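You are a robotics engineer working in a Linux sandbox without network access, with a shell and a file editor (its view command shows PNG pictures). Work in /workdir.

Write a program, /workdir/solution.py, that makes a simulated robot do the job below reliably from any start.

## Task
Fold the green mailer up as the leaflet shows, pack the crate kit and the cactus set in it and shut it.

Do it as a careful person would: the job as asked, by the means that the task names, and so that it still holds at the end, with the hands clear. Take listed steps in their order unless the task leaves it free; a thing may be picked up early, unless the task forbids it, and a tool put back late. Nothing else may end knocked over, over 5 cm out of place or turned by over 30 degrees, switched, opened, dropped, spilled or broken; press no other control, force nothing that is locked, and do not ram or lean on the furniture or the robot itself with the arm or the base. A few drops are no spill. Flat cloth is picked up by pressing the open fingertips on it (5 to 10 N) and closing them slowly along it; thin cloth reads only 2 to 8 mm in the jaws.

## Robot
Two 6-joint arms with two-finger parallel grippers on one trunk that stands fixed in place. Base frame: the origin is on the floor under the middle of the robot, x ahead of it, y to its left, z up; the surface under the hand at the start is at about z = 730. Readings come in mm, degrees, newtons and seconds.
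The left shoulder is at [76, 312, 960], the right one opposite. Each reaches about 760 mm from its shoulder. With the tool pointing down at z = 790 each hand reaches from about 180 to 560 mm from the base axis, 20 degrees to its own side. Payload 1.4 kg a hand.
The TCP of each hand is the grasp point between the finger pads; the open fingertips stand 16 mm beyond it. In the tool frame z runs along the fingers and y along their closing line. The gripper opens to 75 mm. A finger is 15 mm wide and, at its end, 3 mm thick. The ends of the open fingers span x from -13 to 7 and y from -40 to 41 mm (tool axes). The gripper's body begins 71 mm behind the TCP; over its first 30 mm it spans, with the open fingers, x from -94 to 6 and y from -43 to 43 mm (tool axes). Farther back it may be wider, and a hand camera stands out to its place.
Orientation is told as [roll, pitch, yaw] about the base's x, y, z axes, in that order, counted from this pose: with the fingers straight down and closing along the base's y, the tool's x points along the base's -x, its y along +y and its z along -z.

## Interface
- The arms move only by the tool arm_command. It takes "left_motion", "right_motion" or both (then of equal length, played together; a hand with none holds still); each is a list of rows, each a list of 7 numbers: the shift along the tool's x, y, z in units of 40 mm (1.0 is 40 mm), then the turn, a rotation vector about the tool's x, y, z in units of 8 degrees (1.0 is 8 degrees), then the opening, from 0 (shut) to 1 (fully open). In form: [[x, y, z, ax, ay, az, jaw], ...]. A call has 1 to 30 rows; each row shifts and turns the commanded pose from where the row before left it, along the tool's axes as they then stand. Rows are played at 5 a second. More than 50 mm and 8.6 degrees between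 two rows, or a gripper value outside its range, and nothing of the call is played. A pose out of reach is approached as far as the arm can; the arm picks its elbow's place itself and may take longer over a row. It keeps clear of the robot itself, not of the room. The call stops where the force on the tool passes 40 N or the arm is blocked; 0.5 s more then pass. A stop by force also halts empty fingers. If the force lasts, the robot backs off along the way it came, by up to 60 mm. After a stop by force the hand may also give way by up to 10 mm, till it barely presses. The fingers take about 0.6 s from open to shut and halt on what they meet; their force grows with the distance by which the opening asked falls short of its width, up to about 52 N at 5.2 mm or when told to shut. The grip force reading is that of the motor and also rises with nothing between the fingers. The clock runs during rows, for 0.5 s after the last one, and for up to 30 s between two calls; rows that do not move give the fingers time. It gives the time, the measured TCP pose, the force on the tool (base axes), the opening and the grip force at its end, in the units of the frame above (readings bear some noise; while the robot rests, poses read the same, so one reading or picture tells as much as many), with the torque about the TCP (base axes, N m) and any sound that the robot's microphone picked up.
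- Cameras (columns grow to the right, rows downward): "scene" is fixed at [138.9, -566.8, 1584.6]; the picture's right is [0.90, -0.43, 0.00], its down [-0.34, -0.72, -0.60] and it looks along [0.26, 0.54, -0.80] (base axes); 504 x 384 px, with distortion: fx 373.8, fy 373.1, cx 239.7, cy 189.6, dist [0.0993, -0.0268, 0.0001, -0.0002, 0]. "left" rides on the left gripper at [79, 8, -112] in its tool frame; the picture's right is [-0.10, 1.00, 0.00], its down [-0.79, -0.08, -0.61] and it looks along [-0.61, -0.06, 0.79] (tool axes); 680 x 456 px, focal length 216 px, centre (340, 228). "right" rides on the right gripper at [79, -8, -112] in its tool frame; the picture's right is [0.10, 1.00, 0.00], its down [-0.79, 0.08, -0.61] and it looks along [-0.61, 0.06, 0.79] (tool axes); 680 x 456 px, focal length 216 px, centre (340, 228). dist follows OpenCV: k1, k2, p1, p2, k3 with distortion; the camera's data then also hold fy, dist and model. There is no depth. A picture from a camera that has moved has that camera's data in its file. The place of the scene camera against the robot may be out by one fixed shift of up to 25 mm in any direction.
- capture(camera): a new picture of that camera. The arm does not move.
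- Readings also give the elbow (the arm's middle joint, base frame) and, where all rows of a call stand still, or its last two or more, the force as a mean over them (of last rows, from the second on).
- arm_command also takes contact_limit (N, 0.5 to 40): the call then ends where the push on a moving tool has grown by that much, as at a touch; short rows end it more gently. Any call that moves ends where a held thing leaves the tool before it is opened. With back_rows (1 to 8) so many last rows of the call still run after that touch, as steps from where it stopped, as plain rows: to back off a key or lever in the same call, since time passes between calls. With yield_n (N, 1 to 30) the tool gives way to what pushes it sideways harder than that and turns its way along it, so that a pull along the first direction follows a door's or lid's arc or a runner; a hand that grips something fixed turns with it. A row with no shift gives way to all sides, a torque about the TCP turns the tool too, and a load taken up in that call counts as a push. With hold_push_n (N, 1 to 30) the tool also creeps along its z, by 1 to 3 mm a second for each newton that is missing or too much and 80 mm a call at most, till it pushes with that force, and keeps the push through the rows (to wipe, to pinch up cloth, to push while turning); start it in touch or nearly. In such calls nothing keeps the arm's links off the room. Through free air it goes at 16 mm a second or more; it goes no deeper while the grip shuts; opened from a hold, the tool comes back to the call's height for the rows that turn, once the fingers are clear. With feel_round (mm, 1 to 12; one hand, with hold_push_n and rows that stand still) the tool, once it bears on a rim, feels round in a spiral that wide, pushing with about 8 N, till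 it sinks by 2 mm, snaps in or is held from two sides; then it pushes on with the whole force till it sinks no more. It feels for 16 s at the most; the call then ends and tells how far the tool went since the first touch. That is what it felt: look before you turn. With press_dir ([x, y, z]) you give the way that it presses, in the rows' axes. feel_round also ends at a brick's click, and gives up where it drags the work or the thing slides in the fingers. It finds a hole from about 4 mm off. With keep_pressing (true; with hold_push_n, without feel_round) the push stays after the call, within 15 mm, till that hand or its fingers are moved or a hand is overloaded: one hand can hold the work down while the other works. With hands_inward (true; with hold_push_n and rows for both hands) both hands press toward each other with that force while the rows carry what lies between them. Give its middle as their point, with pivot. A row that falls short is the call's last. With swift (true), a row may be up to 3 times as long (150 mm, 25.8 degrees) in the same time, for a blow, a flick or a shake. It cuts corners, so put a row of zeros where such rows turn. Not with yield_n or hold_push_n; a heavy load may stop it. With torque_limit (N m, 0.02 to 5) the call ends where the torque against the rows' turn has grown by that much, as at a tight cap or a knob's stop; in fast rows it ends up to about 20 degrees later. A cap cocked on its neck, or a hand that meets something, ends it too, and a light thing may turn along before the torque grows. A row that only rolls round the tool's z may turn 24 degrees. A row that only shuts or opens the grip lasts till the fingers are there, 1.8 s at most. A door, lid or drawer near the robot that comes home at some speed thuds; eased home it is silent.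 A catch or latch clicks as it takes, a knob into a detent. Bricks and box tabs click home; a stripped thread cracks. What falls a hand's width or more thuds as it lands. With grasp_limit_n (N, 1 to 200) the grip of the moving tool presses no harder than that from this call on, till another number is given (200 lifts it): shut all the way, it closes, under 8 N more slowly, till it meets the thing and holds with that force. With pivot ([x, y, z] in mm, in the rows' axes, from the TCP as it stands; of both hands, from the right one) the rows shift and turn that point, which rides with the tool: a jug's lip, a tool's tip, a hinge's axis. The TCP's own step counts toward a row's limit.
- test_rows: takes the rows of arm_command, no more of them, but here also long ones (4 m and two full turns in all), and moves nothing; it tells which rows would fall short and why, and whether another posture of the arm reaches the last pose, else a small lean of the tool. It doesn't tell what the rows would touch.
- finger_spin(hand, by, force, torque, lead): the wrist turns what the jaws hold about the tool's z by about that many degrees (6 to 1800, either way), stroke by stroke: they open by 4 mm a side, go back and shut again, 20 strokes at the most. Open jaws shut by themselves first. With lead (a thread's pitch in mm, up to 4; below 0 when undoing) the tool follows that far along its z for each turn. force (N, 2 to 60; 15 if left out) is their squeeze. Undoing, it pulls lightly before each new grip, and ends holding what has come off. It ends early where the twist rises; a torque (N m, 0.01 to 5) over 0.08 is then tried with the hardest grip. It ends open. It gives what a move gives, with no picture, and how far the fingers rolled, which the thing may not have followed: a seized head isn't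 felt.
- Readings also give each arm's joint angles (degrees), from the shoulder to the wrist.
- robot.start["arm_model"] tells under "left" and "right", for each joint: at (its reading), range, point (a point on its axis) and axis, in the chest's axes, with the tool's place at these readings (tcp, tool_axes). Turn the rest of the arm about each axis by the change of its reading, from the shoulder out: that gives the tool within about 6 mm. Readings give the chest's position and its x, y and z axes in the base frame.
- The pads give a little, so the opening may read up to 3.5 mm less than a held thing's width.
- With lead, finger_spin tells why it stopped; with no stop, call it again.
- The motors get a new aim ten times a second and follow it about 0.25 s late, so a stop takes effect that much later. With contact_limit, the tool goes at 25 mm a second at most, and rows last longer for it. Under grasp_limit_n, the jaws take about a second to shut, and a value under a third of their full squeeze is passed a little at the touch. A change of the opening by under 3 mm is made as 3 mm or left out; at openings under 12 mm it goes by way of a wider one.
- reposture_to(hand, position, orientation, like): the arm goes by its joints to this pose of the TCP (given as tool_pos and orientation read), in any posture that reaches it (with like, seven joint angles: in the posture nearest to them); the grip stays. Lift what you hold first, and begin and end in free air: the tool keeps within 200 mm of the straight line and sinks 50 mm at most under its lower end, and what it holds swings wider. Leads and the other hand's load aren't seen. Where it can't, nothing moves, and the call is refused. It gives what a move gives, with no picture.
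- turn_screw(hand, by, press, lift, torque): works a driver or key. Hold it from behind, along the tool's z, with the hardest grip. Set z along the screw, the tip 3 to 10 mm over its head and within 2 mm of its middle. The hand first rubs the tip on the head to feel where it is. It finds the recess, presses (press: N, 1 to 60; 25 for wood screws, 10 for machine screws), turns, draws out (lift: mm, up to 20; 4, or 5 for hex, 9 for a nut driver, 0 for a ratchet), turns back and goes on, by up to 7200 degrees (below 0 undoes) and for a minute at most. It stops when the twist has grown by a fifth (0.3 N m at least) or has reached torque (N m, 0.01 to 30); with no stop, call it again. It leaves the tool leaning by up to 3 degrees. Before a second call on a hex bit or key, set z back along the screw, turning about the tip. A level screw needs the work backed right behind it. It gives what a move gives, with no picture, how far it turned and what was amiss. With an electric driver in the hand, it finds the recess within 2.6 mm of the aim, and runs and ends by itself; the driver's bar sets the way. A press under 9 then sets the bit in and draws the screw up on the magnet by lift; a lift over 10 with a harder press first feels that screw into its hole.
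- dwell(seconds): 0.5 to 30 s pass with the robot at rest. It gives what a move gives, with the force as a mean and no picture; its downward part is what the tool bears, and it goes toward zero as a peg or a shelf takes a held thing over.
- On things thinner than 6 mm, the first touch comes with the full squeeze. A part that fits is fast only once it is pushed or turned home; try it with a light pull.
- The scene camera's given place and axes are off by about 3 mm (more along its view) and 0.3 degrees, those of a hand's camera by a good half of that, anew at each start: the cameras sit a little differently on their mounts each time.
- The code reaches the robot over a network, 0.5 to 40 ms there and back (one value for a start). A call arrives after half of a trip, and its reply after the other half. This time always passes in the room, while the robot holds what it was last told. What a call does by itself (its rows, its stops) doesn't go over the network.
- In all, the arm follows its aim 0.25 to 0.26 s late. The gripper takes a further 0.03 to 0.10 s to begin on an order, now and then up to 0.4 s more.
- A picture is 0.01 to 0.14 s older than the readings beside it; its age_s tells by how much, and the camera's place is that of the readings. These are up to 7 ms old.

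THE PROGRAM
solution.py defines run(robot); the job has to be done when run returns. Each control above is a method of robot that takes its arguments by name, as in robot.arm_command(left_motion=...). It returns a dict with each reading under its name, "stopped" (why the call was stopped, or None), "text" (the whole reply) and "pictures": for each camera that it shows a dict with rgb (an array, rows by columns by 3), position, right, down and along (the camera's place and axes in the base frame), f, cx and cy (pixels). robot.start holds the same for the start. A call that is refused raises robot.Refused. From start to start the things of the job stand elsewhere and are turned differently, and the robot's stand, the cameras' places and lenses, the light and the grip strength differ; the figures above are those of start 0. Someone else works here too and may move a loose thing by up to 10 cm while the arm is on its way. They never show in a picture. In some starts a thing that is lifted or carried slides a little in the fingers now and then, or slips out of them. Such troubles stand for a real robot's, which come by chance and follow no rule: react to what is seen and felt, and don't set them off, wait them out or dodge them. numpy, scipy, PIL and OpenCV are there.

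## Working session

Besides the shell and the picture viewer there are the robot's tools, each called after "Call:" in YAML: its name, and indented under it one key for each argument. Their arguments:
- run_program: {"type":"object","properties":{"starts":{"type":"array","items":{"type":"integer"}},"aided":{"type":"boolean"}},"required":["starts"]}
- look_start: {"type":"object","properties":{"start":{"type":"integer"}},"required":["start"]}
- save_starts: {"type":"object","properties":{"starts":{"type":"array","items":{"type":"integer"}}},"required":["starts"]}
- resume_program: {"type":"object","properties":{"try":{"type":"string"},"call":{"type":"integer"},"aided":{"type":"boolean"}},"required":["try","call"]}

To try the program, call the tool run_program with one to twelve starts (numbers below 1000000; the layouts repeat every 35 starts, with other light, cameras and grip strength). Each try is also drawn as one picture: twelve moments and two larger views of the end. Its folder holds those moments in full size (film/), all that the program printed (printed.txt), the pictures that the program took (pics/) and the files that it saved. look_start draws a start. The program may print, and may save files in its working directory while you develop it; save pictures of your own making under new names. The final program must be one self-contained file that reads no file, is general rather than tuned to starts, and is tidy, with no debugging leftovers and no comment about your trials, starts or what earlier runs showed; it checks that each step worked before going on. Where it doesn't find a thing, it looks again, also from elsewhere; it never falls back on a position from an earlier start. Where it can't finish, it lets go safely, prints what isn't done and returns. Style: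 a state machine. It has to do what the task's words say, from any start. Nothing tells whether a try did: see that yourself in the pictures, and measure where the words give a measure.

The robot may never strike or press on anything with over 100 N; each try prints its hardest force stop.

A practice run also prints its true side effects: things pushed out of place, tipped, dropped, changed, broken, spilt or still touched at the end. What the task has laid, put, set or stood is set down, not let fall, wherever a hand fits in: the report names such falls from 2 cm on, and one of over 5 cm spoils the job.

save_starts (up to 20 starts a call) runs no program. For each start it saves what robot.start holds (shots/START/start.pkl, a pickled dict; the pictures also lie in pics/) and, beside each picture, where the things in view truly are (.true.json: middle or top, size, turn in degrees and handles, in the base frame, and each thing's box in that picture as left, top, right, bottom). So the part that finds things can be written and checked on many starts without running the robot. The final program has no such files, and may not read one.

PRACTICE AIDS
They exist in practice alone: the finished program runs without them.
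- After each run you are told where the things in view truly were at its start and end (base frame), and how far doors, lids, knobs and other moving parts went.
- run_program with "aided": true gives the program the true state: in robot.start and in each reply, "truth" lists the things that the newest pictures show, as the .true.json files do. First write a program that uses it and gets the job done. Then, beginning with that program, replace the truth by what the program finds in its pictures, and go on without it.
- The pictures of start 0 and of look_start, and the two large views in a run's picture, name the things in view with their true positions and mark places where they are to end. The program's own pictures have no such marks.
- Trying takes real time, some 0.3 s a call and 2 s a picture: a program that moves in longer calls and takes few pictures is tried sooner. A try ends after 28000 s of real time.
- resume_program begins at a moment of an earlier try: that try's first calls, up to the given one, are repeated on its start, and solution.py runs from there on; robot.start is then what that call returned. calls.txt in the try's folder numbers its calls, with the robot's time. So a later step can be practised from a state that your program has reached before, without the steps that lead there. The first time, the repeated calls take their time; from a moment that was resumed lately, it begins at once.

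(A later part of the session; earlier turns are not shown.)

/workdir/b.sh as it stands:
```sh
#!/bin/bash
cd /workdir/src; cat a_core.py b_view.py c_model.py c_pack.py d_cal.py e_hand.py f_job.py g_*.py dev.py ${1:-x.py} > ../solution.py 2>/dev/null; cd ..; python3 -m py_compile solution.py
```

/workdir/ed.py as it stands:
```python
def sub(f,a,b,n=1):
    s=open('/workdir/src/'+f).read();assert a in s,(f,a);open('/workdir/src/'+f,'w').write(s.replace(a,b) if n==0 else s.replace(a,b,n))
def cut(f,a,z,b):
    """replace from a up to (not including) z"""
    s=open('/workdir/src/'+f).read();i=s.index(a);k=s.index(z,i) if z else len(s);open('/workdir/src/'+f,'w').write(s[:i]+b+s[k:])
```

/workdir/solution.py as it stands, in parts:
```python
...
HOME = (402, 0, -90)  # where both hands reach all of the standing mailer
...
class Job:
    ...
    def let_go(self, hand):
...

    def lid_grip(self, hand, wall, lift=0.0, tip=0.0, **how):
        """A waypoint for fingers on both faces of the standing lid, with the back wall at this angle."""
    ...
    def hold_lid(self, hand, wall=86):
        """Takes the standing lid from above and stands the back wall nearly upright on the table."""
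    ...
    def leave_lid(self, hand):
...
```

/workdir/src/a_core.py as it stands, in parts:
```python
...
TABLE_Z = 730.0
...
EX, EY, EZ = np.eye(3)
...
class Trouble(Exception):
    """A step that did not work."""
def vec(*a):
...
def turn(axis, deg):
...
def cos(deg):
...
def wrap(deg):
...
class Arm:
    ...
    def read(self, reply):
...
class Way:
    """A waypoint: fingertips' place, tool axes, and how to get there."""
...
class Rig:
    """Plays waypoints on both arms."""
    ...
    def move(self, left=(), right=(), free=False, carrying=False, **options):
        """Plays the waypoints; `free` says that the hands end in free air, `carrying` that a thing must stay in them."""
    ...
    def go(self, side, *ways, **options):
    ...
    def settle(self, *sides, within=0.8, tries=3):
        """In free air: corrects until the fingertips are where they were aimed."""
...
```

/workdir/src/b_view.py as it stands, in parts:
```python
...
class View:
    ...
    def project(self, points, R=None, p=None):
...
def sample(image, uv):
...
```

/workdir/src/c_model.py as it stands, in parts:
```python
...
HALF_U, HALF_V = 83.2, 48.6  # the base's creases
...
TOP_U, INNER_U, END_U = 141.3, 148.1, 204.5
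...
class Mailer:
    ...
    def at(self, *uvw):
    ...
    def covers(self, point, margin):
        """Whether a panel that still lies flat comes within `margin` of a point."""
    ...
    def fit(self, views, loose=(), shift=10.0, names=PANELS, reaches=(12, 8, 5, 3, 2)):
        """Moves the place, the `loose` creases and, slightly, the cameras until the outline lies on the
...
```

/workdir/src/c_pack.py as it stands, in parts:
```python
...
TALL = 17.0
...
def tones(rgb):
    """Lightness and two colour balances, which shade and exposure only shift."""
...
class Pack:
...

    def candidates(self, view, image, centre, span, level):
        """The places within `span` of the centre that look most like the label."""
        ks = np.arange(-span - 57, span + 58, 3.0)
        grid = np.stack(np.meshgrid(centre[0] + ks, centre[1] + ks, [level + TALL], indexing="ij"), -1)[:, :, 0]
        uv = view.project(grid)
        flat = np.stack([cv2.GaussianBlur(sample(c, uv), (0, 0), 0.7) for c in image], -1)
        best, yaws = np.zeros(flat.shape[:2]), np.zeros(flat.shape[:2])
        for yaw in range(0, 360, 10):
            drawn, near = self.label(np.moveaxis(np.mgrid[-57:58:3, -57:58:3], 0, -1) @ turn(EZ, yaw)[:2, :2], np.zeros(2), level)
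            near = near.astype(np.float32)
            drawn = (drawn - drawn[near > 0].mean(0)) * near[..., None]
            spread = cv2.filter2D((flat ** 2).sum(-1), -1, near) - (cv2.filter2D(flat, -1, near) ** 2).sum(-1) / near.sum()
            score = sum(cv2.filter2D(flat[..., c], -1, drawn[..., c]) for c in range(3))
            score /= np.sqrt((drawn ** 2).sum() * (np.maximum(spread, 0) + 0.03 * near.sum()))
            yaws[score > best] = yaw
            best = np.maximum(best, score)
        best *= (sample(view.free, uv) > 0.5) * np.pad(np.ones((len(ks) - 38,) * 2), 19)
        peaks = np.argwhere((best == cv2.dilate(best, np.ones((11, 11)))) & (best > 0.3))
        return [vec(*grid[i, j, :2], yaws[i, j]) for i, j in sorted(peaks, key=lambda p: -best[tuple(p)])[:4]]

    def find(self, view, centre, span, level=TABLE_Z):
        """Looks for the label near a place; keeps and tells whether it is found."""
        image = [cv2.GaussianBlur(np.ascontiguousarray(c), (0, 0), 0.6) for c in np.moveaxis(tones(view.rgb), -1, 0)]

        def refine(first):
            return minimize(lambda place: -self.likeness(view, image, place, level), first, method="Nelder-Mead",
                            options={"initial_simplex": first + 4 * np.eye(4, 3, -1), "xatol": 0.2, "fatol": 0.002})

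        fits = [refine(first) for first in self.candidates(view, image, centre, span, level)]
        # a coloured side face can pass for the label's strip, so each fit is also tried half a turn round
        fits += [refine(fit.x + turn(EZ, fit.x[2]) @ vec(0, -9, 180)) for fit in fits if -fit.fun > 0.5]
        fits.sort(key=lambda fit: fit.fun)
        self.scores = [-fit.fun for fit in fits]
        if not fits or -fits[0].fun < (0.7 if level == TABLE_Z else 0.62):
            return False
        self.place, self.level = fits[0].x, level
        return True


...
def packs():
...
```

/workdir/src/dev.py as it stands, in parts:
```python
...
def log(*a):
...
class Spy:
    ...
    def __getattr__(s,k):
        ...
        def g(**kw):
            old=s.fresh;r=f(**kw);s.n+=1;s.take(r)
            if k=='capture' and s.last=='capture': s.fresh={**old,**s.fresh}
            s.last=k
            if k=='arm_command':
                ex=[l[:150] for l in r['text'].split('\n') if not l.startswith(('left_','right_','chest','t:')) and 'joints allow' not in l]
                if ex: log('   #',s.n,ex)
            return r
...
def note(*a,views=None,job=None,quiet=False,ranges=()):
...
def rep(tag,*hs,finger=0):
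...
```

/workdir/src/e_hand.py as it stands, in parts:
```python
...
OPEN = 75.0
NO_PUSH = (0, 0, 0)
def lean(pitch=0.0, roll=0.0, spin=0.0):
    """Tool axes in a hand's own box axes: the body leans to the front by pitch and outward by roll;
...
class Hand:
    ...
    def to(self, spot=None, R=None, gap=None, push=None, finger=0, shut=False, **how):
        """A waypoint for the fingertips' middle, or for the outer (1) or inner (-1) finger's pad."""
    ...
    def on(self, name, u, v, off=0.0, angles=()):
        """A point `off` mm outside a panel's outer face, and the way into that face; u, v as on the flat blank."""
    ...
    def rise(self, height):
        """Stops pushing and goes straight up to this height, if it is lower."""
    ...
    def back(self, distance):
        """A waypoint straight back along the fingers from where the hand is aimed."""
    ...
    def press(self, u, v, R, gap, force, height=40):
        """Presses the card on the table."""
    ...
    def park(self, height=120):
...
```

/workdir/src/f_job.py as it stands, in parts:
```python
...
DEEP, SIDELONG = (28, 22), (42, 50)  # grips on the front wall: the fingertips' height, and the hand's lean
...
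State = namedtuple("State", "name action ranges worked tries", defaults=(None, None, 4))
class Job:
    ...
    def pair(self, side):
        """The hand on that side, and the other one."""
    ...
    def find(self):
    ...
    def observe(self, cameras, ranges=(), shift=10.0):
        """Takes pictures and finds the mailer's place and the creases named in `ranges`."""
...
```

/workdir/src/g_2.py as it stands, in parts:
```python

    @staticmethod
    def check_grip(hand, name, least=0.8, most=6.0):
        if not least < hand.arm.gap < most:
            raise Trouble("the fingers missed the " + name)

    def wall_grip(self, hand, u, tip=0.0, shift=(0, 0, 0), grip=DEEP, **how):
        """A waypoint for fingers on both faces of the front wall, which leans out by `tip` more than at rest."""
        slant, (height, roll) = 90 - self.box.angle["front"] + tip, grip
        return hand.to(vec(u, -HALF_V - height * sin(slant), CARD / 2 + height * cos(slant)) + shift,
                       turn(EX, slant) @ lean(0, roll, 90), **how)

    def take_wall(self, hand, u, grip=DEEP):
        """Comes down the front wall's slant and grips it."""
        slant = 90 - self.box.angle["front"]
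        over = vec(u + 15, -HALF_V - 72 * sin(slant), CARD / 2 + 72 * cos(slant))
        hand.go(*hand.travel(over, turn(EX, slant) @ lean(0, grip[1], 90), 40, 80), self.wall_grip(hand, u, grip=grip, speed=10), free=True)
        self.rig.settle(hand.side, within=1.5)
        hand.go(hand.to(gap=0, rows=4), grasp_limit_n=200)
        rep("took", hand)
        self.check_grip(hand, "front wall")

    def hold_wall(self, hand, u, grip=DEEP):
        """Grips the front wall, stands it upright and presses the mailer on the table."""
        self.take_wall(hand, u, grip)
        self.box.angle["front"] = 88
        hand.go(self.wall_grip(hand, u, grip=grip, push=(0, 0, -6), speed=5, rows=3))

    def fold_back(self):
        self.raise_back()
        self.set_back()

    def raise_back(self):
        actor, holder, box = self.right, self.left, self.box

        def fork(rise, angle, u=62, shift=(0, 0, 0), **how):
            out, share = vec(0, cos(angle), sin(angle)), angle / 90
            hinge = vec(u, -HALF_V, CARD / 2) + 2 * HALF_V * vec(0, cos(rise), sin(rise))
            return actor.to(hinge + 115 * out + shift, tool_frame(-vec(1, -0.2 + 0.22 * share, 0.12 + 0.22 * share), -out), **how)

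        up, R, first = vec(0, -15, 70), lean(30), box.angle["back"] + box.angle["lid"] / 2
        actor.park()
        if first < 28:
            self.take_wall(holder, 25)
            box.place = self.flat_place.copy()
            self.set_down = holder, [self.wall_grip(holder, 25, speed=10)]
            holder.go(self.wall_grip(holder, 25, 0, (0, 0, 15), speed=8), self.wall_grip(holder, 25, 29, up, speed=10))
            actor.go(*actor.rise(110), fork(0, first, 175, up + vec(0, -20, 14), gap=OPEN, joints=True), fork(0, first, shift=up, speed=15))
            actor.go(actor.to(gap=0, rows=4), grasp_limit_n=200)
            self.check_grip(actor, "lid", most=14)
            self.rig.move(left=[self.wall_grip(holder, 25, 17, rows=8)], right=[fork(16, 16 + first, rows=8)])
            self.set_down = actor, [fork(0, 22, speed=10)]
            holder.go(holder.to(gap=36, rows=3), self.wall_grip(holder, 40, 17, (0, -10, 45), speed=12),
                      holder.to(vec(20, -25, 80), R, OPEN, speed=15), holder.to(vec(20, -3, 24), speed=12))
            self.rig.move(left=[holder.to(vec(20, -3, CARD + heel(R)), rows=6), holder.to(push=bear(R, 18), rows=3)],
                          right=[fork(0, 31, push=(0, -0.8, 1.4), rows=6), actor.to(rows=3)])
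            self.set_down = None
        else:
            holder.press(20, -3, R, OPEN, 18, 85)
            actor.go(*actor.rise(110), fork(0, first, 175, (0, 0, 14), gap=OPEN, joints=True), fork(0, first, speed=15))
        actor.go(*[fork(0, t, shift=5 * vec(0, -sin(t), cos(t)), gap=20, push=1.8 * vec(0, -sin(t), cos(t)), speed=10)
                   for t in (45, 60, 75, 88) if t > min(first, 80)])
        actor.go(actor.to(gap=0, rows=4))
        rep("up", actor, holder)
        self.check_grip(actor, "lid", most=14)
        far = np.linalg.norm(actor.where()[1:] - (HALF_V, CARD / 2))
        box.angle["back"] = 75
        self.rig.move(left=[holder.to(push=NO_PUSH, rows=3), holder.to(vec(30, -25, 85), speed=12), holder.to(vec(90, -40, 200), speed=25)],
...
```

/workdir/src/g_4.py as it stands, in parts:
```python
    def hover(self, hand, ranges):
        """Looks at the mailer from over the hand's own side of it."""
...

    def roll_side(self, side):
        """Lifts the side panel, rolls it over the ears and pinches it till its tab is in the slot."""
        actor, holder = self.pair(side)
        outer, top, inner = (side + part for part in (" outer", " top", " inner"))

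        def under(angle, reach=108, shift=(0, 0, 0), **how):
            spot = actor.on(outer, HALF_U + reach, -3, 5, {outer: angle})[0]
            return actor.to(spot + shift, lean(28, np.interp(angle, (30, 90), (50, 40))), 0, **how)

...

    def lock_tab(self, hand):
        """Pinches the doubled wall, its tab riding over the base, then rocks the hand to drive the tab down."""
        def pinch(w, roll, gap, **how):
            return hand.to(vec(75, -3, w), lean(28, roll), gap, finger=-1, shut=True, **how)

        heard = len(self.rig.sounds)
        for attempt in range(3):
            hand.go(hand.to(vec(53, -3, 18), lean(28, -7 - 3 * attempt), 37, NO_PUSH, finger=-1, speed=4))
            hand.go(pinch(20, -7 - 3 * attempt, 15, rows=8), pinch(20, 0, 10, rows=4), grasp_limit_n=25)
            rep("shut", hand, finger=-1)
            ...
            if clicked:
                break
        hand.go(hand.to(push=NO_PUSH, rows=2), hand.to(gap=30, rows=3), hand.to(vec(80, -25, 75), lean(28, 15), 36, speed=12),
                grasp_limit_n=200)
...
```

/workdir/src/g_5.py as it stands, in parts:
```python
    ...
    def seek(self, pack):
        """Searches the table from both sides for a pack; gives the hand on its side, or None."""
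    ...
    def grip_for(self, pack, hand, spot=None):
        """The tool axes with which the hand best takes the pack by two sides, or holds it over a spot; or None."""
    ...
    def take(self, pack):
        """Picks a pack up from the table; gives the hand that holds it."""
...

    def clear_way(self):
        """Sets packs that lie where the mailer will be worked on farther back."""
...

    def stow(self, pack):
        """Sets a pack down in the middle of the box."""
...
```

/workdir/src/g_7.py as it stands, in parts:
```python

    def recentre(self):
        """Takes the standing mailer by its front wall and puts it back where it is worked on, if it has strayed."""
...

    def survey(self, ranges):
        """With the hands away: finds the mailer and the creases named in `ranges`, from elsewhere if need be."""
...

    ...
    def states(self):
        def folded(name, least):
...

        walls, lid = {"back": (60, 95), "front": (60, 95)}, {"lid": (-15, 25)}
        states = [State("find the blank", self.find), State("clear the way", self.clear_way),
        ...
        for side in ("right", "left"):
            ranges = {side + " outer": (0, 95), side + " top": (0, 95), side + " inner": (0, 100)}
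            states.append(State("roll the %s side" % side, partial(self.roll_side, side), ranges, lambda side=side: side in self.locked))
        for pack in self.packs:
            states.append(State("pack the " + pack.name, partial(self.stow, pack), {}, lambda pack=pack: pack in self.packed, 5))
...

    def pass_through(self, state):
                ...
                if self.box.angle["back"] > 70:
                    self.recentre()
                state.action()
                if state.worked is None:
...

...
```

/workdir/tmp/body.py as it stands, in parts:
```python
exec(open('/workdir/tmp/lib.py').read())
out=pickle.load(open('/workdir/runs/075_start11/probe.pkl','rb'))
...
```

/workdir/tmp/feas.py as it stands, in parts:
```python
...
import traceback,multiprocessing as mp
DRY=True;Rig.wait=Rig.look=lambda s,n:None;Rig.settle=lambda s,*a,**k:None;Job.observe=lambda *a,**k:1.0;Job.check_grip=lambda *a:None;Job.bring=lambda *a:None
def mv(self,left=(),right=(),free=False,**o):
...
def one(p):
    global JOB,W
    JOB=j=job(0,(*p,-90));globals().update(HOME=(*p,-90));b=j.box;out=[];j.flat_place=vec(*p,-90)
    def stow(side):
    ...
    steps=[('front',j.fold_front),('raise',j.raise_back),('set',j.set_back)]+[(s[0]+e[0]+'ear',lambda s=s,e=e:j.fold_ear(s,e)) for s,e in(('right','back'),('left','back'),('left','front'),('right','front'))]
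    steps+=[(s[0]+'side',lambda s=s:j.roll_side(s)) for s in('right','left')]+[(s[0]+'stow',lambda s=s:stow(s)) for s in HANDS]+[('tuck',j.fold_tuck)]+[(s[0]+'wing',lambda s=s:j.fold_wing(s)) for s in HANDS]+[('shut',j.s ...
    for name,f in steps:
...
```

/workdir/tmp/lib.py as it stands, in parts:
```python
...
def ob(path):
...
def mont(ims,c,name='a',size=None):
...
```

```bash
cd /workdir && cat > tmp/e2.py <<'EOF'
from ed import *
sub('g_2.py','self.box.angle["front"] = 88','self.box.angle["front"] = 86')
cut('g_4.py','''    def roll_side(self, side):''','''    def lock_tab(self''','''    @staticmethod
    def under_side(hand, angle, reach=108, shift=(0, 0, 0), **how):
        """A waypoint for the shut fingers under the side panel at this angle, so far from its crease."""
        outer = hand.side + " outer"
        spot = hand.on(outer, HALF_U + reach, -3, 5, {outer: angle})[0]
        return hand.to(spot + shift, lean(28, np.interp(angle, (30, 90), (50, 40))), 0, **how)

    def raise_side(self, side):
        """Lifts the mailer by its lid to get the fingers under the side panel, and bends that up."""
        actor, holder = self.pair(side)
        under = partial(self.under_side, actor)
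        self.hold_lid(holder, 85)
        self.hover(actor, {"back": (60, 95)})
        actor.go(under(0, 150, (0, 0, 50), speed=20), free=True)
        self.set_down = holder, [self.lid_grip(holder, 85, speed=8)]
        holder.go(self.lid_grip(holder, 86, 54, 3, push=NO_PUSH, speed=8))
        self.rig.settle(holder.side, within=2)
        actor.go(under(0, 145, (0, 0, 20), speed=12), under(0, 108, (0, 0, 18), speed=10), under(0, 108, (0, 0, 46), speed=8))
        self.rig.move(**{side: [under(30, rows=8)], holder.side: [self.lid_grip(holder, 84, 8, rows=8)]})
        self.rig.settle(holder.side, within=2)
        self.set_down = None
        holder.go(self.lid_grip(holder, 84, push=(0, 0, -4), rows=4))
        actor.go(*[under(t, speed=12) for t in (45, 60, 78)], actor.to(rows=10))
        rep("raised", actor, holder)
        actor.go(*[under(t, speed=15) for t in (60, 45, 30)], under(28, 160, speed=15))
        self.box.angle[side + " outer"] = 40
        actor.park()
        holder.go(self.lid_grip(holder, 89, speed=4), holder.to(rows=5))
        self.leave_lid(holder)

    def roll_side(self, side):
        """Rolls the raised side panel over the ears and pinches it till its tab is in the slot."""
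        actor, holder = self.pair(side)
        outer, top, inner = (side + part for part in (" outer", " top", " inner"))
        under, first = partial(self.under_side, actor), dict(self.box.angle)

        def over(angle, **how):
            roll = np.interp(angle, (0, 60, 90, 120, 150), (40, 27, 25, 19, 10))
            spot, inward = actor.on(inner, INNER_U + 42, -3, np.interp(angle, (60, 130), (4, 0)),
                                    {outer: 90, top: min(angle, 90), inner: max(0, angle - 90)})
            gap = max(0.0, (np.interp(angle, (0, 45, 90, 130), (80, 94, 93, 87)) - spot[0]) / cos(roll))
            return actor.to(spot, lean(33, roll), gap, inward * np.interp(angle, (90, 140), (1.5, 0)), finger=-1, **how)

        if first["back"] < 77:
            self.hold_lid(holder, 89)
            self.leave_lid(holder)
        self.hold_wall(holder, 38, SIDELONG)
        if first[top] + first[inner] < 45:
            low = max(first[outer] - 15, 10)
            actor.go(*actor.rise(110), under(low, 160, (25, 0, 20), joints=True), under(low, 150, speed=15), under(low, speed=10),
                     *[under(t, speed=12) for t in (30, 45, 60, 75, 88) if t > min(first[outer], 80)])
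            self.box.angle.update({outer: 80, top: first[top] + 5, inner: first[inner] + 5})
            angles = (15, 40, 65, 90, 110, 130, 146)
        else:
            actor.go(*actor.rise(110), actor.to(vec(190, -3, 70), lean(28, 45), OPEN, finger=1, joints=True),
                     *[actor.to(vec(u, -3, w), finger=1, speed=12) for u, w in ((165, 40), (135, 26), (92, 40))])
            self.box.angle[outer] = 80
            angles = (90, 110, 130, 146)
        rep("up", actor, holder)
        self.observe([side], {outer: (0, 95), "back": (65, 95)}, 6)
        if self.box.angle[outer] < 60:
            raise Trouble("the %s wall did not rise" % side)
        actor.go(*[over(t, speed=8) for t in angles])
        self.box.angle.update({outer: 60, top: 45, inner: 40})
        rep("over", actor, holder, finger=-1)
        if not self.lock_tab(actor):
            raise Trouble("the %s tab is not in its slot" % side)
        self.box.angle.update({name: 89.5 for name in (outer, side + " front ear", side + " back ear")})
        self.box.angle.update({top: 84, inner: 96, "front": 88, "back": 88})
        self.locked.add(side)
        actor.park()
        self.let_go(holder)

''')
sub('g_4.py','return hand.to(vec(75, -3, w), lean(28, roll)','return hand.to(vec(75, -3, w), lean(33, roll)')
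sub('g_4.py','hand.to(vec(53, -3, 18), lean(28, -7','hand.to(vec(53, -3, 18), lean(33, -7')
sub('g_4.py','hand.to(vec(80, -25, 75), lean(28, 15)','hand.to(vec(80, -25, 75), lean(33, 15)')
# ---- packs kept clear
cut('g_5.py','''    def clear_way(self):''','''    def stow(self''','''    def in_way(self, pack):
        return pack.place[0] < 500 and abs(pack.place[1]) < 290

    def set_aside(self, pack):
        """Finds a pack and, if it lies where the mailer is worked on, sets it farther back."""
        hand = self.seek(pack)
        if hand is None:
            raise Trouble("the %s is not in sight" % pack.name)
        y = pack.place[1]
        others = [other.at() for other in self.packs if other is not pack and other.place is not None]
        spots = [vec(ahead, hand.arm.sign * aside, TABLE_Z) for ahead in (525, 545) for aside in np.linspace(max(abs(y), 190), 175, 4)]
        spots = [p for p in spots if not self.box.covers(p, 58) and all(np.linalg.norm(p - other) > 110 for other in others)]
        if self.in_way(pack) and spots:
            hand = self.take(pack)
            R = self.grip_for(pack, hand, spots[0])
            hand.go(Way(spots[0] + 90 * EZ, R, speed=15), Way(spots[0] + 45 * EZ, speed=15), free=True, carrying=True)
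            self.rig.settle(hand.side, within=1.5)
            hand.go(Way(spots[0] + 6 * EZ, speed=6), Way(rows=2), Way(jaw=1, rows=4), Way(spots[0] + 70 * EZ, speed=12), grasp_limit_n=200)
            self.set_down, pack.place[:2] = None, spots[0][:2]
        hand.park()

    def clear_way(self):
        for pack in self.packs:
            self.set_aside(pack)

    def keep_clear(self):
        """Sets aside a pack that the last pictures show to have come in the way."""
        for pack, view in [(pack, view) for pack in self.packs for view in self.views if view.arm]:
            if pack.find(view, (400, 200 * view.arm.sign), 110) and self.in_way(pack) and pack.place[0] < 485:
                note("in the way", pack.name, pack.place)
                pack.side = view.arm.side
                self.set_aside(pack)

''')
cut('g_7.py','''    def recentre(self):''','''    def survey(self''','''    def recentre(self, goal):
        """Takes the mailer by its front wall and puts it back where it is worked on, if it has strayed."""
        off = self.box.place - goal
        if abs(off[0] - 2) < 17 and abs(off[1]) < 18 and abs(wrap(off[2])) < 7:
            return
        hand = self.left if off[1] > 0 else self.right
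        self.hover(hand, {})
        self.take_wall(hand, 15)
        self.box.place = goal.copy()
        hand.go(self.wall_grip(hand, 15, 0, (0, 0, 1), speed=6), free=True)
        self.rig.settle(hand.side, within=1.5)
        self.let_go(hand)
        self.survey({})

''')
sub('g_7.py','''                    self.recentre()
''','''                    self.recentre(self.home)
                if state.ranges is not None and len(self.locked) < 2:
                    self.keep_clear()
''')
sub('g_7.py','''            ranges = {side + " outer": (0, 95), side + " top": (0, 95), side + " inner": (0, 100)}
            states.append(State("roll the %s side" % side, partial(self.roll_side, side), ranges, lambda side=side: side in self.locked))
''','''            outer = {side + " outer": (0, 95), **walls}
            states.append(State("raise the %s side" % side, partial(self.raise_side, side), outer, folded(side + " outer", 22)))
            states.append(State("roll the %s side" % side, partial(self.roll_side, side),
                                {**outer, side + " top": (0, 95), side + " inner": (0, 100)}, lambda side=side: side in self.locked))
''')
sub('g_7.py','"front": (60, 95)}, {"lid"','"front": (60, 92)}, {"lid"')
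sub('g_2.py','''        actor.park()
        if first < 28:
''','''        actor.park()
        if first >= 28:
            self.recentre(self.flat_place)
        if first < 28:
''')
EOF
python3 tmp/e2.py; cat src/b_view.py | head -60; cat tmp/lib.py
```

```text
# ---------------------------------------------------------------- pictures
class View:
    """A picture with its camera; a hand's camera is placed by the arm's calibration."""

    def __init__(self, name, picture, arms, mend=None):
        self.name = name
        self.rgb = np.asarray(picture["rgb"])
        self.f = vec(picture["f"], picture.get("fy", picture["f"]))
        self.centre = vec(picture["cx"], picture["cy"])
        self.dist = np.asarray(picture.get("dist", np.zeros(5)), float)
        u, _, vt = np.linalg.svd(np.column_stack([picture[k] for k in ("right", "down", "along")]))
        self.R, self.p = u @ vt, np.array(picture["position"], float)
        self.arm = arm = arms.get(name)
        if arm is not None:
            tcp, tool = arm.read_pose
            self.mount = tool.T @ self.R, tool.T @ (self.p - tcp)
            self.q, self.way = arm.q.copy(), arm.way.copy()
            self.torque = arm.weight_torque(self.q)
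            self.R, self.p = self.placed(arm.cal)
        elif mend is not None:
            self.R, self.p = mend[0] @ self.R, self.p + mend[1]
        self.nudge = np.zeros(6)
        self.free = self.unhidden(arms)
        f = self.rgb.astype(np.float32)
        self.green = cv2.GaussianBlur((f[..., 1] - f[..., 0]) / (f.sum(-1) + 20), (0, 0), 0.7)
        self.mix = f[..., 1] - 0.85 * f[..., 0]
        self.shade = cv2.GaussianBlur(np.log(f.sum(-1) + 30), (0, 0), 0.7)

    def placed(self, cal):
        tcp, tool = self.arm.fk(self.q + self.arm.slack(self.q, self.way, cal, self.torque))
        return tool @ rotv(np.radians(cal[9:12])) @ self.mount[0], tcp + tool @ (self.mount[1] + cal[6:9])

    def mend(self, nudge):
        """Shifts (mm) and turns (degrees) the camera by `nudge` from where it was placed."""
        step, self.nudge = nudge - self.nudge, nudge
        self.R, self.p = rotv(np.radians(step[3:])) @ self.R, self.p + step[:3]

    def unhidden(self, arms):
        """1 where the robot itself does not hide the scene."""
        mask = np.ones(self.rgb.shape[:2], np.uint8)
        for arm in arms.values():
            for hull in arm.hulls(whole=arm is not self.arm):
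                hull = hull[(hull - self.p) @ self.R[:, 2] > 8]
                if len(hull) > 2:
                    uv = np.clip(self.project(hull), -3000, 3000).astype(np.int32)
                    cv2.fillConvexPoly(mask, cv2.convexHull(uv), 0)
        return cv2.erode(mask, np.ones((7, 7), np.uint8), borderValue=0).astype(np.float32)

    def project(self, points, R=None, p=None):
        c = (points - (self.p if p is None else p)) @ (self.R if R is None else R)
        xy = c[..., :2] / np.maximum(c[..., 2:], 1.0)
        if self.dist.any():
            r2 = np.minimum((xy * xy).sum(-1, keepdims=True), 2.0)
            xy = xy * (1 + self.dist[0] * r2 + self.dist[1] * r2 * r2)
        return xy * self.f + self.centre

    def rays(self, uv):
        seen = xy = (uv - self.centre) / self.f
import sys,types,glob
exec(open('/workdir/solution.py').read().split('@guard')[0])
exec(open('/workdir/src/dry_dev.py').read())
class Fake:
    start={};Refused=Exception
def start(n):
    st=pickle.load(open(f'/workdir/shots/{n}/start.pkl','rb'));arms={s:Arm(st,s) for s in HANDS};tr={}
    for f in glob.glob(f'/workdir/shots/{n}/**/*.true.json',recursive=True):
        d=json.load(open(f));d=d['things'] if isinstance(d,dict) else d
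        tr.update({t['name']:t for t in d})
    return st,arms,{k:View(k,p,arms) for k,p in st['pictures'].items()},tr
def ob(path):
    reg();vs,place,angle,t=pickle.load(open(glob.glob('/workdir/runs/'+path)[0],'rb'));out=[]
    for d in vs:
        v=View.__new__(View);v.nudge=np.zeros(6);v.__dict__.update(d);f=v.rgb.astype(np.float32)
        v.green=cv2.GaussianBlur((f[...,1]-f[...,0])/(f.sum(-1)+20),(0,0),0.7);v.mix=f[...,1]-.85*f[...,0];v.shade=cv2.GaussianBlur(np.log(f.sum(-1)+30),(0,0),.7);out.append(v)
    return out,Mailer(place,angle),t
def draw(v,m=None,reach=3,sc=1):
    im=(255*(v.rgb[...,::-1]/255.)**.7).astype(np.uint8);im[v.free<.5,0]=160
    im=cv2.resize(im,None,fx=sc,fy=sc)
    if m is not None:
        o,P,off,n=m.matches(v,reach)
        for p,e in zip(v.project(P),off): cv2.circle(im,tuple(int(round(x)) for x in (p+.5)*sc-.5),1,(0,255,255) if abs(e)<1.5 else (0,0,255),-1)
    return im if v.name=='scene' else im[::-1,::-1].copy()
def mont(ims,c,name='a',size=None):
    h,w=size or ims[0].shape[:2];ims=[cv2.resize(i,(w,h),interpolation=cv2.INTER_AREA) for i in ims]
    while len(ims)%c: ims.append(ims[0]*0)
    cv2.imwrite(f'/workdir/tmp/{name}.png',np.vstack([np.hstack(ims[k:k+c]) for k in range(0,len(ims),c)]))

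def job(n=0,place=(405,-10,-90)):
    f=Fake();f.start=start(n)[0];j=Job(f);j.box.place=vec(*place);return j
def rch(h,spot,R):
    w=h.to(vec(*spot),R);return round(h.arm.reach(w.tip,w.R))
```

```bash
cd /workdir && printf '@guard\ndef run(robot):\n    new(robot).work()\n' > src/x.py && ./b.sh && python3 - <<'EOF'
s=open('tmp/feas.py').read()
s=s.replace("DRY=True;Rig.wait=","DRY=True;Rig.anchor=Rig.wait=").replace("globals().update(HOME=(*p,-90));","j.home=vec(*p,-90);")
s=s.replace("steps+=[(s[0]+'side',lambda s=s:j.roll_side(s)) for s in('right','left')]+","steps+=[(s[0]+f.__name__[:4],lambda s=s,f=f:f(s)) for s in('right','left') for f in (j.raise_side,j.roll_side)]+")
open('tmp/feas.py','w').write(s)
EOF
cat src/dry_dev.py | head -30; time python3 tmp/feas.py "[(365,0),(405,0),(385,20),(420,-20),(430,15)]"
```

```text
def hand_spheres(gap,sg):
    o=[]
    for t in np.linspace(0,1,6):
        for s in(-1,1):
            for k in(0,.5,1): o.append([-(78*t-2)*k*(t>0),s*(gap/2*(1-t)+(10+gap*.25)*t+2),12-78*t,4+7*t])
    for a in np.linspace(-79,-9,4):
        for b in np.linspace(-28,28,4): o.append([a,b,-86,16])
    for z in np.linspace(-110,-150,3): o.append([-44,0,z,33])
    for t in np.linspace(0,1,8): o.append([82*t-44*(1-t),8*sg*t,-116*t-125*(1-t),8 if t<1 else 16])
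    return np.array(o)
def bodies(a,q,j):
    t=np.linspace(0,1,7)[:,None];cap=lambda a,b,r:np.c_[a+(b-a)*t,np.full(7,r)]
    p,R,Q,A=a.chain(q);rad=unit(Q[4]-Q[5]-A[5]*((Q[4]-Q[5])@A[5]));ax=A[4]*np.sign(A[4]@rad);T=lambda *v:p+R@vec(*v)
    P=np.vstack([cap(Q[2],Q[3],38),cap(Q[3],Q[3],55),cap(Q[4]-ax*24,Q[4]+ax*21,38),cap(Q[5]-R[:,2]*6,Q[5]-R[:,2]*40,35),cap(T(-44,0,-100),T(-44,0,-130),35),cap(T(-57,0,-86),T(-20,0,-86),41),cap(T(-44,0,-140),T(85,8*a.sign,-125),20)])
    p,R=a.fk(q+a.cal[:6]);h=hand_spheres(j*75,a.sign);return P,np.c_[h[:,:3]@R.T+p,h[:,3]]
GRID=np.mgrid[-208:209:6,-104:254:6].reshape(2,-1).T+.1
GR={n:np.c_[GRID[p.holds(GRID)],np.full(p.holds(GRID).sum(),1.5)] for n,p in PANELS.items()}
def cloud(box):
    f=box.frames();return np.vstack([GR[n]@f[n][0].T+f[n][1] for n in PANELS]),sum([[n]*len(GR[n]) for n in PANELS],[])
def clear(rig,cl):
    B=[bodies(a,a.q,a.jaw) for a in rig.arm.values()];P=[b[0] for b in B];S=[b[1] for b in B]
    D=lambda X:np.linalg.norm(X[0][:,None,:3]-X[1][None,:,:3],axis=2)-X[0][:,3:]-X[1][:,3]
    d=D(P);d[28:,28:]=99
    X=np.vstack([s[12:] for s in S]+[p[:28] for p in P]);e=np.linalg.norm(X[:,None,:3]-cl[0],axis=2)-X[:,3:]
    k=np.unravel_index(e.argmin(),e.shape);Y=np.vstack(S+[p[14:] for p in P])
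    plank=(np.linalg.norm(np.maximum(np.c_[Y[:,0]-150,np.abs(Y[:,2]-835)-15],0),axis=1)-Y[:,3]).min()
    return [d.min(),D(S).min(),min((s[36:,2]-s[36:,3]).min() for s in S)-730,min(a.margin(a.q) for a in rig.arm.values()),plank,e.min()],cl[1][k[1]]+'/'+('L','R','arm','arm')[k[0]//(len(S[0])-12)]+str(k[0]%(len(S[0])-12)+12)
def dry_move(self,left=(),right=(),free=False,**o):
    import traceback
    plans={s:self.plan(self.arm[s],w) for s,w in zip(HANDS,(left,right)) if w};m=[];nm=[];cl=cloud(JOB.box)multiprocessing.pool.RemoteTraceback: 
"""
Traceback (most recent call last):
  File "/workdir/tmp/feas.py", line 24, in one
    try: f()
         ~^^
  File "<string>", line 1319, in raise_back
TypeError: <lambda>() got an unexpected keyword argument 'most'
"""

The above exception was the direct cause of the following exception:

Traceback (most recent call last):
  File "/workdir/tmp/feas.py", line 29, in <module>
    with mp.Pool(8) as P: print('\n'.join(P.map(one,eval(sys.argv[1]))))
                                          ~~~~~^^^^^^^^^^^^^^^^^^^^^^^
TypeError: <lambda>() got an unexpected keyword argument 'most'

real	0m1.534s
user	0m2.338s
sys	0m0.236s
```

```bash
cd /workdir && cat > tmp/kc.py <<'EOF'
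exec(open('/workdir/tmp/lib.py').read())
import time
for f in sorted(glob.glob('/workdir/runs/073_*/ob_*.pkl'))[::1]:
    vs,m,t=ob(f.split('runs/')[1])
    if len(vs)<3: continue
    out=[]
    t0=time.time()
    for p in packs():
        for v in vs[:2]:
            s=1 if v.name=='left' else -1
            ok=p.find(v,(400,200*s),110)
            if p.scores and p.scores[0]>0.55: out.append(f"{p.name[:3]} {v.name[0]} {p.scores[0]:.2f} {p.place if ok else ''}")
    print(f[14:],f'{time.time()-t0:.1f}s',out)
EOF
python3 tmp/kc.py 2>&1 | cut -c1-170 | awk 'NR%2==0' | head -50
```

```text
073_start72/ob_169.pkl 1.6s ['cra l 0.57 ']
073_start72/ob_211.pkl 1.7s ['cac l 0.57 ', 'cac r 0.56 ']
073_start72/ob_249.pkl 1.6s ['cac l 0.57 ']
073_start72/ob_302.pkl 1.7s ['cra l 0.56 ']
073_start75/ob_149.pkl 1.8s ['cra l 0.70 [412.1 307.1 344.3]', 'cac l 0.56 ']
073_start75/ob_197.pkl 1.6s ['cra l 0.68 ', 'cac l 0.55 ', 'cac r 0.56 ']
073_start75/ob_250.pkl 1.9s ['cra l 0.71 [418.1 306.5 344.2]', 'cac l 0.57 ']
073_start75/ob_286.pkl 1.8s ['cra l 0.70 [419.1 307.6 344.2]', 'cac l 0.58 ']
073_start76/ob_135.pkl 1.7s ['cra l 0.71 [422.5 305.9 345. ]', 'cac l 0.58 ', 'cac r 0.56 ']
073_start76/ob_173.pkl 1.7s ['cra l 0.73 [417.3 308.2 344.7]', 'cac l 0.55 ']
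073_start79/ob_089.pkl 1.9s ['cra l 0.74 [419.9 299.3 343.4]', 'cac l 0.57 ']
073_start79/ob_138.pkl 1.8s ['cra l 0.74 [417.8 298.6 343.1]', 'cac l 0.61 ']
073_start79/ob_186.pkl 1.8s ['cra l 0.66 ']
073_start79/ob_235.pkl 1.7s ['cra l 0.56 ']
073_start79/ob_278.pkl 1.6s ['cra l 0.74 [420.2 298.3 342.8]']
073_start79/ob_324.pkl 1.5s ['cac r 0.59 ']
073_start81/ob_140.pkl 1.9s ['cra l 0.83 [405.4 203.   93.3]', 'cac l 0.60 ', 'cac r 0.65 ']
073_start81/ob_166.pkl 1.7s ['cra l 0.84 [405.6 202.7  93.1]', 'cac l 0.60 ', 'cac r 0.57 ']
073_start81/ob_194.pkl 1.8s ['cra l 0.83 [405.1 202.4  93.3]', 'cac l 0.60 ', 'cac r 0.56 ']
073_start83/ob_060.pkl 1.8s ['cra l 0.65 ', 'cac l 0.57 ', 'cac r 0.87 [ 501.7 -323.4  135.6]']
073_start83/ob_099.pkl 1.7s ['cac r 0.87 [ 501.6 -322.8  135.4]']
073_start84/ob_078.pkl 1.9s ['cra l 0.60 ', 'cac l 0.55 ']
073_start97/ob_151.pkl 1.9s ['cra l 0.75 [436.6 297.5 343.9]']
073_start97/ob_199.pkl 1.9s ['cra l 0.75 [434.6 299.8 344. ]']
073_start97/ob_248.pkl 1.9s ['cra l 0.76 [435.7 298.4 343.8]']
073_start97/ob_293.pkl 1.8s ['cra l 0.73 [406.3 306.2  93.6]']
073_start97/ob_333.pkl 1.8s ['cra l 0.68 ']
073_start97/ob_368.pkl 1.8s ['cra l 0.69 ', 'cac l 0.55 ']
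```

```bash
cd /workdir && cat > tmp/k2.py <<'EOF'
exec(open('/workdir/tmp/lib.py').read())
ims=[]
for f in ('073_start79/ob_138.pkl','073_start97/ob_248.pkl'):
    vs,m,t=ob(f);v=vs[0];p=packs()[0];p.find(v,(400,200),110)
    im=(255*(v.rgb[...,::-1]/255.)**.7).astype(np.uint8).copy();im[v.free<.5,0]=160
    P=np.array([p.at(x*42,y*26,17) for x,y in((1,1),(1,-1),(-1,-1),(-1,1))]);cv2.polylines(im,[v.project(P).astype(np.int32)],True,(0,255,255),1)
    ims.append(im[::-1,::-1].copy())
mont(ims,2)
EOF
python3 tmp/k2.py; sed -i 's/Job.check_grip=lambda \*a:None/Job.check_grip=lambda *a,**k:None/' tmp/feas.py;  time python3 tmp/feas.py "[(365,0),(405,0),(385,20),(420,-20),(430,15)]"
```

```text
(365, 0) set:plank-2 rroll:arms15 lroll:arms15 lwing:plank6 rwing:plank6
(405, 0) 
(385, 20) set:plank7
(420, -20) 
(430, 15) 
real	0m7.677s
user	0m14.812s
sys	0m0.128s
```

View /workdir/tmp/a.png

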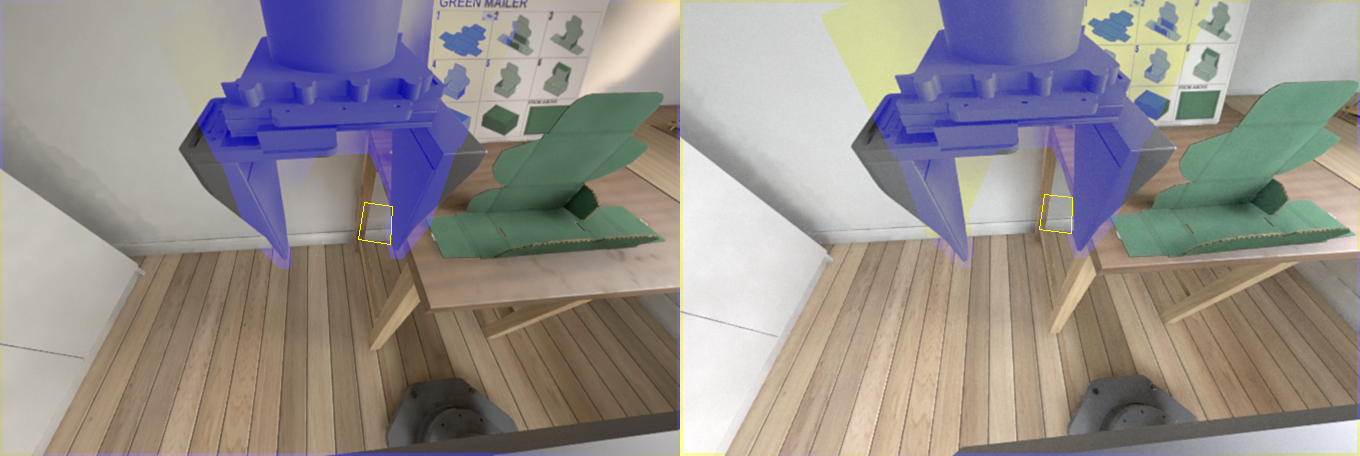

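```bash
cd /workdir && grep -h " pack " runs/*/log.txt | awk '{print $3,$4,$5}' | sort | awk '{printf "%s%s%s ", $1,$2,$3} END {print ""}' | cut -c1-3000; ls tmp/*.py | tr '\n' ' '
```

```text
cact[0.37,0.31] cact[0.41,0.41] cact[0.49,0.29] cact[0.65,0.4] cact[0.79,0.49] cact[0.79,0.49] cact[0.8,0.49] cact[0.8,0.51] cact[0.8,0.55] cact[0.8,0.7] cact[0.81,0.35] cact[0.82,0.48] cact[0.82,0.53] cact[0.83,0.48] cact[0.83,0.52] cact[0.83,0.57] cact[0.83,0.58] cact[0.83,0.68] cact[0.84,0.53] cact[0.86,0.52] cact[0.87,0.56] crat[0.67,0.67] crat[0.67][571.6 crat[0.67][572.1 crat[0.78,0.75] crat[0.78,0.75] crat[0.79,0.68] crat[0.79,0.68] crat[0.79,0.71] crat[0.79,0.73] crat[0.81,0.32] crat[0.81,0.75] crat[0.81,0.75] crat[0.81,0.77] crat[0.81,0.78] crat[0.82,0.76] crat[0.82,0.7] crat[0.83,0.48] crat[0.83,0.48] crat[0.83,0.49] crat[0.83,0.49] crat[0.83,0.79] crat[0.84,0.48] crat[0.84,0.48] crat[0.84,0.51] crat[0.84,0.51] crat[0.84,0.73] crat[0.84,0.7] 
tmp/body.py tmp/e1.py tmp/e2.py tmp/ears.py tmp/feas.py tmp/fit0.py tmp/fit1.py tmp/fit2.py tmp/hh.py tmp/hh2.py tmp/k.py tmp/k1.py tmp/k2.py tmp/k3.py tmp/k4.py tmp/kc.py tmp/lib.py tmp/lib0.py tmp/mont.py tmp/o1.py tmp/o2.py tmp/o3.py tmp/pk.py tmp/r.py tmp/r1.py tmp/summ.py tmp/t1.py tmp/t2.py tmp/t5.py tmp/t6.py tmp/t7.py tmp/t8.py tmp/t9.py tmp/top.py tmp/v.py 
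```

```bash
cd /workdir && cat tmp/pk.py | head -20; cat > tmp/kc2.py <<'EOF'
exec(open('/workdir/tmp/lib.py').read())
def ring(p,v):
    xy=np.mgrid[-70:70.1:3,-54:54.1:3].reshape(2,-1).T
    d=(np.abs(xy)-p.half).max(1)
    P=p.at(z=TALL)+np.pad(xy,((0,0),(0,1)))@turn(EZ,p.place[2]).T;uv=v.project(P)
    T=tones(v.rgb);L=sample(np.ascontiguousarray(T[...,0]),uv);ok=sample(v.free,uv)>.5
    ins=L[(d<-2)&ok];w=np.percentile(ins,85);out=L[(d>6)&(d<22)&ok]
    rg=sample(np.ascontiguousarray(T[...,1]),uv)
    strip=(np.abs(xy[:,0])<p.half[0]-3)&(xy[:,1]>p.patches[0][1]+2)&(xy[:,1]<p.patches[0][2]-2)&ok
    return round(float((out>w-0.3).mean()),2),round(float(np.median(rg[strip])-np.median(rg[(d<-2)&ok&(L>w-.1)])),2)
for f in ['073_start75/ob_149.pkl','073_start76/ob_135.pkl','073_start79/ob_089.pkl','073_start79/ob_138.pkl','073_start97/ob_248.pkl','073_start97/ob_293.pkl','073_start81/ob_140.pkl','073_start83/ob_060.pkl']:
    vs,m,t=ob(f)
    for p in packs():
        for v in vs[:2]:
            s=1 if v.name=='left' else -1
            if p.find(v,(400,200*s),110): print(f,p.name,round(p.scores[0],2),p.place,ring(p,v))
for lg in sorted(glob.glob('/workdir/runs/07*/log.txt'))+sorted(glob.glob('/workdir/runs/06*/log.txt'))[:3]:
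    for l in open(lg):
        w=l.split()
        if len(w)>3 and w[1]=='pack':
            f=lg.split('runs/')[1][:-7]+'ob_%03d.pkl'%int(w[0])
            try: vs,m,t=ob(f)
            except Exception: continue
            p=[p for p in packs() if p.name[:4]==w[2]][0];v=vs[0];s=1 if v.name=='left' else -1
            if p.find(v,(500,170*s),240): print(f[:11],p.name[:4],round(p.scores[0],2),p.place[:2],ring(p,v),end=' | ')
EOF
python3 tmp/kc2.py 2>&1 | cut -c1-3500
```

```text
exec(open('/workdir/tmp/lib.py').read())
ims=[]
for p in sys.argv[1:]:
    p,k,x,y=p.split(',');vs,m,t=ob(p);v=vs[0];pk=packs()[int(k)];c=vec(float(x),float(y),747)
    t0=time.time();f=pk.find(v,c,120);print(f,pk.place,np.round(pk.scores,2).tolist(),time.time()-t0)
    X,Y=np.meshgrid(c[0]-np.arange(-90,90,.5),c[1]-np.arange(-90,90,.5),indexing='ij');uv=v.project(np.stack([X,Y,0*X+747],-1)).astype(np.float32)
    im=cv2.remap(v.rgb[...,::-1].copy(),uv[...,0],uv[...,1],cv2.INTER_CUBIC)
    if f:
        P=np.array([pk.at(a*pk.half[0],b*pk.half[1]) for a,b in((1,1),(1,-1),(-1,-1),(-1,1))]);cv2.polylines(im,[np.int32((c[:2]-P[:,:2]+90)[:,::-1]*2)],False,(0,255,255),1)
    ims.append(im)
mont(ims,min(4,len(ims)))
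073_start75/ob_149.pkl crate kit 0.7 [412.1 307.1 344.3] (0.78, 0.25)
073_start76/ob_135.pkl crate kit 0.71 [422.5 305.9 345. ] (0.61, 0.28)
073_start79/ob_089.pkl crate kit 0.74 [419.9 299.3 343.4] (0.46, 0.29)
073_start79/ob_138.pkl crate kit 0.74 [417.8 298.6 343.1] (0.36, 0.3)
073_start97/ob_248.pkl crate kit 0.76 [435.7 298.4 343.8] (0.5, 0.32)
073_start97/ob_293.pkl crate kit 0.73 [406.3 306.2  93.6] (0.15, 0.23)
073_start81/ob_140.pkl crate kit 0.83 [405.4 203.   93.3] (0.0, 0.4)
073_start83/ob_060.pkl cactus set 0.87 [ 501.7 -323.4  135.6] (0.0, 0.97)
072_start35 crat 0.82 [574.8 222.4] (0.0, 0.52) | 072_start35 cact 0.81 [ 525.3 -169.5] (0.0, 1.05) | 073_start72 crat 0.82 [617.2 238.1] (0.0, 0.61) | 073_start72 cact 0.8 [ 670.1 -182.9] (0.0, 0.81) | 073_start75 crat 0.81 [547.3 201.2] (0.0, 0.51) | 073_start75 cact 0.83 [ 551.4 -271.8] (0.0, 0.84) | 073_start76 crat 0.79 [430.  192.1] (0.0, 0.64) | 073_start76 crat 0.79 [431.  191.7] (0.0, 0.65) | 073_start76 crat 0.84 [431.1 190.3] (0.0, 0.64) | 073_start76 cact 0.83 [ 576.5 -335.7] (0.0, 0.58) | 073_start79 crat 0.79 [578.7 112.9] (0.0, 0.54) | 073_start79 cact 0.8 [ 621.6 -240.8] (0.04, 0.95) | 073_start81 crat 0.84 [500.1 173.4] (0.0, 0.63) | 073_start81 cact 0.79 [ 417.5 -197.4] (0.0, 1.1) | 073_start81 cact 0.79 [ 418.2 -197.3] (0.0, 1.1) | 073_start81 cact 0.82 [ 418.  -197.3] (0.0, 1.11) | 073_start83 crat 0.81 [510.7  72.2] (0.0, 0.61) | 073_start83 cact 0.8 [ 501.  -320.6] (0.0, 0.98) | 073_start84 crat 0.82 [664.6 184.6] (0.01, 0.49) | 073_start84 cact 0.84 [ 661.1 -163.1] (0.0, 0.82) | 073_start97 crat 0.83 [655.   78.7] (0.0, 0.52) | 073_start97 cact 0.87 [ 646.9 -286.3] (0.0, 0.71) | 
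```

```bash
cd /workdir && cat > tmp/e3.py <<'EOF'
from ed import *
sub('c_pack.py','''    def candidates(self''','''    def pallor(self, view, lightness, place):
        """The share of the label's surroundings that is as light as the label; on the table there is none."""
        xy = np.mgrid[-70:70.1:3, -54:54.1:3].reshape(2, -1).T
        beyond = (np.abs(xy) - self.half).max(1)
        seen = sample(lightness, view.project(vec(*place[:2], TABLE_Z + TALL) + np.pad(xy, ((0, 0), (0, 1))) @ turn(EZ, place[2]).T))
        return (seen[(beyond > 6) & (beyond < 22)] > np.percentile(seen[beyond < -2], 85) - 0.3).mean()

    def candidates(self''')
cut('c_pack.py','''        fits.sort(key''','''        self.place, self.level = fits''','''        scores = [-fit.fun - 0.5 * (level == TABLE_Z and self.pallor(view, image[0], fit.x)) for fit in fits]
        self.scores = sorted(scores)[::-1]
        if not fits or max(scores) < (0.7 if level == TABLE_Z else 0.62):
            return False
''')
sub('c_pack.py','self.place, self.level = fits[0].x, level','self.place, self.level = fits[np.argmax(scores)].x, level')
sub('g_2.py','''        if first >= 28:
            self.recentre(self.flat_place)
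        if first < 28:
''','''        if first < 28:
''')
sub('g_2.py','''        else:
            holder.press(20, -3, R, OPEN, 18, 85)''','''        else:
            self.recentre(self.flat_place)
            holder.press(20, -3, R, OPEN, 18, 85)''')
sub('dev.py',"""if not l.startswith(('left_','right_','chest','t:')) and 'joints allow' not in l]""","""if not l.startswith(('left_','right_','chest','t:')) and 'joints allow' not in l and 'stops so far' not in l]""")
EOF
python3 tmp/e3.py && ./b.sh && python3 tmp/kc2.py 2>&1 | cut -c1-600; grep -h "stops so far" runs/073_*/log.txt | head -2; grep -n "def sample" -A10 src/b_view.py; cat dry.py | head -30
```

```text
073_start81/ob_140.pkl crate kit 0.83 [405.4 203.   93.3] (0.0, 0.4)
073_start83/ob_060.pkl cactus set 0.87 [ 501.7 -323.4  135.6] (0.0, 0.97)
072_start35 crat 0.82 [574.8 222.4] (0.0, 0.52) | 072_start35 cact 0.81 [ 525.3 -169.5] (0.0, 1.05) | 073_start72 crat 0.82 [617.2 238.1] (0.0, 0.61) | 073_start72 cact 0.8 [ 670.1 -182.9] (0.0, 0.81) | 073_start75 crat 0.81 [547.3 201.2] (0.0, 0.51) | 073_start75 cact 0.83 [ 551.4 -271.8] (0.0, 0.84) | 073_start76 crat 0.79 [430.  192.1] (0.0, 0.64) | 073_start76 crat 0.79 [431.  191.7] (0.0, 0.65) | 073_start76 crat 0.83 [431.1 190.3] (0.0, 0.64) | 073_start76 cact 0.83 [ 576.5 -335.7] (0.0, 0.58) | 073_start79 crat 0.79 [578.7 112.9] (0.0, 0.54) | 073_start79 cact 0.78 [ 621.6 -240.8] (0.04
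   # 269 ['stops so far: 1, the hardest at 40 N', 'stopped in row 3 (right hand): the force on the tool passed its limit at 40 N (the readings are from after the stop); the commanded pose is now the me']
   # 270 ['stops so far: 1, the hardest at 40 N']
96:def sample(image, uv):
97-    flat = np.clip(uv, -9, 9999).astype(np.float32).reshape(-1, 2)
98-    rows = np.pad(flat, ((0, -len(flat) % 1000 or 1000), (0, 0))).reshape(-1, 1000, 2)
99-    return cv2.remap(image, rows, None, cv2.INTER_LINEAR).ravel()[:len(flat)].reshape(uv.shape[:-1])
import sys,types,collections
m=types.ModuleType('x');sys.modules['x']=m
exec(compile(open('/workdir/solution.py').read(),'/workdir/solution.py','exec'),m.__dict__)
exec(open('/workdir/src/dry_dev.py').read(),m.__dict__)
m.DRY=True;m.Rig.move=m.dry_move;m.Rig.wait=m.Rig.look=lambda s,n:None;m.Rig.settle=lambda s,*a,**k:None;m.Job.observe=lambda *a,**k:1.0
class Fake:
    start={};Refused=Exception
    def dwell(s,**k): return {}
try: m.run(Fake());print('dry ok')
except m.Trouble as e:
    import traceback;print('TROUBLE',e,[f'{f.name}:{f.line[:60]}' for f in traceback.extract_tb(e.__traceback__)[2:-3]])
```

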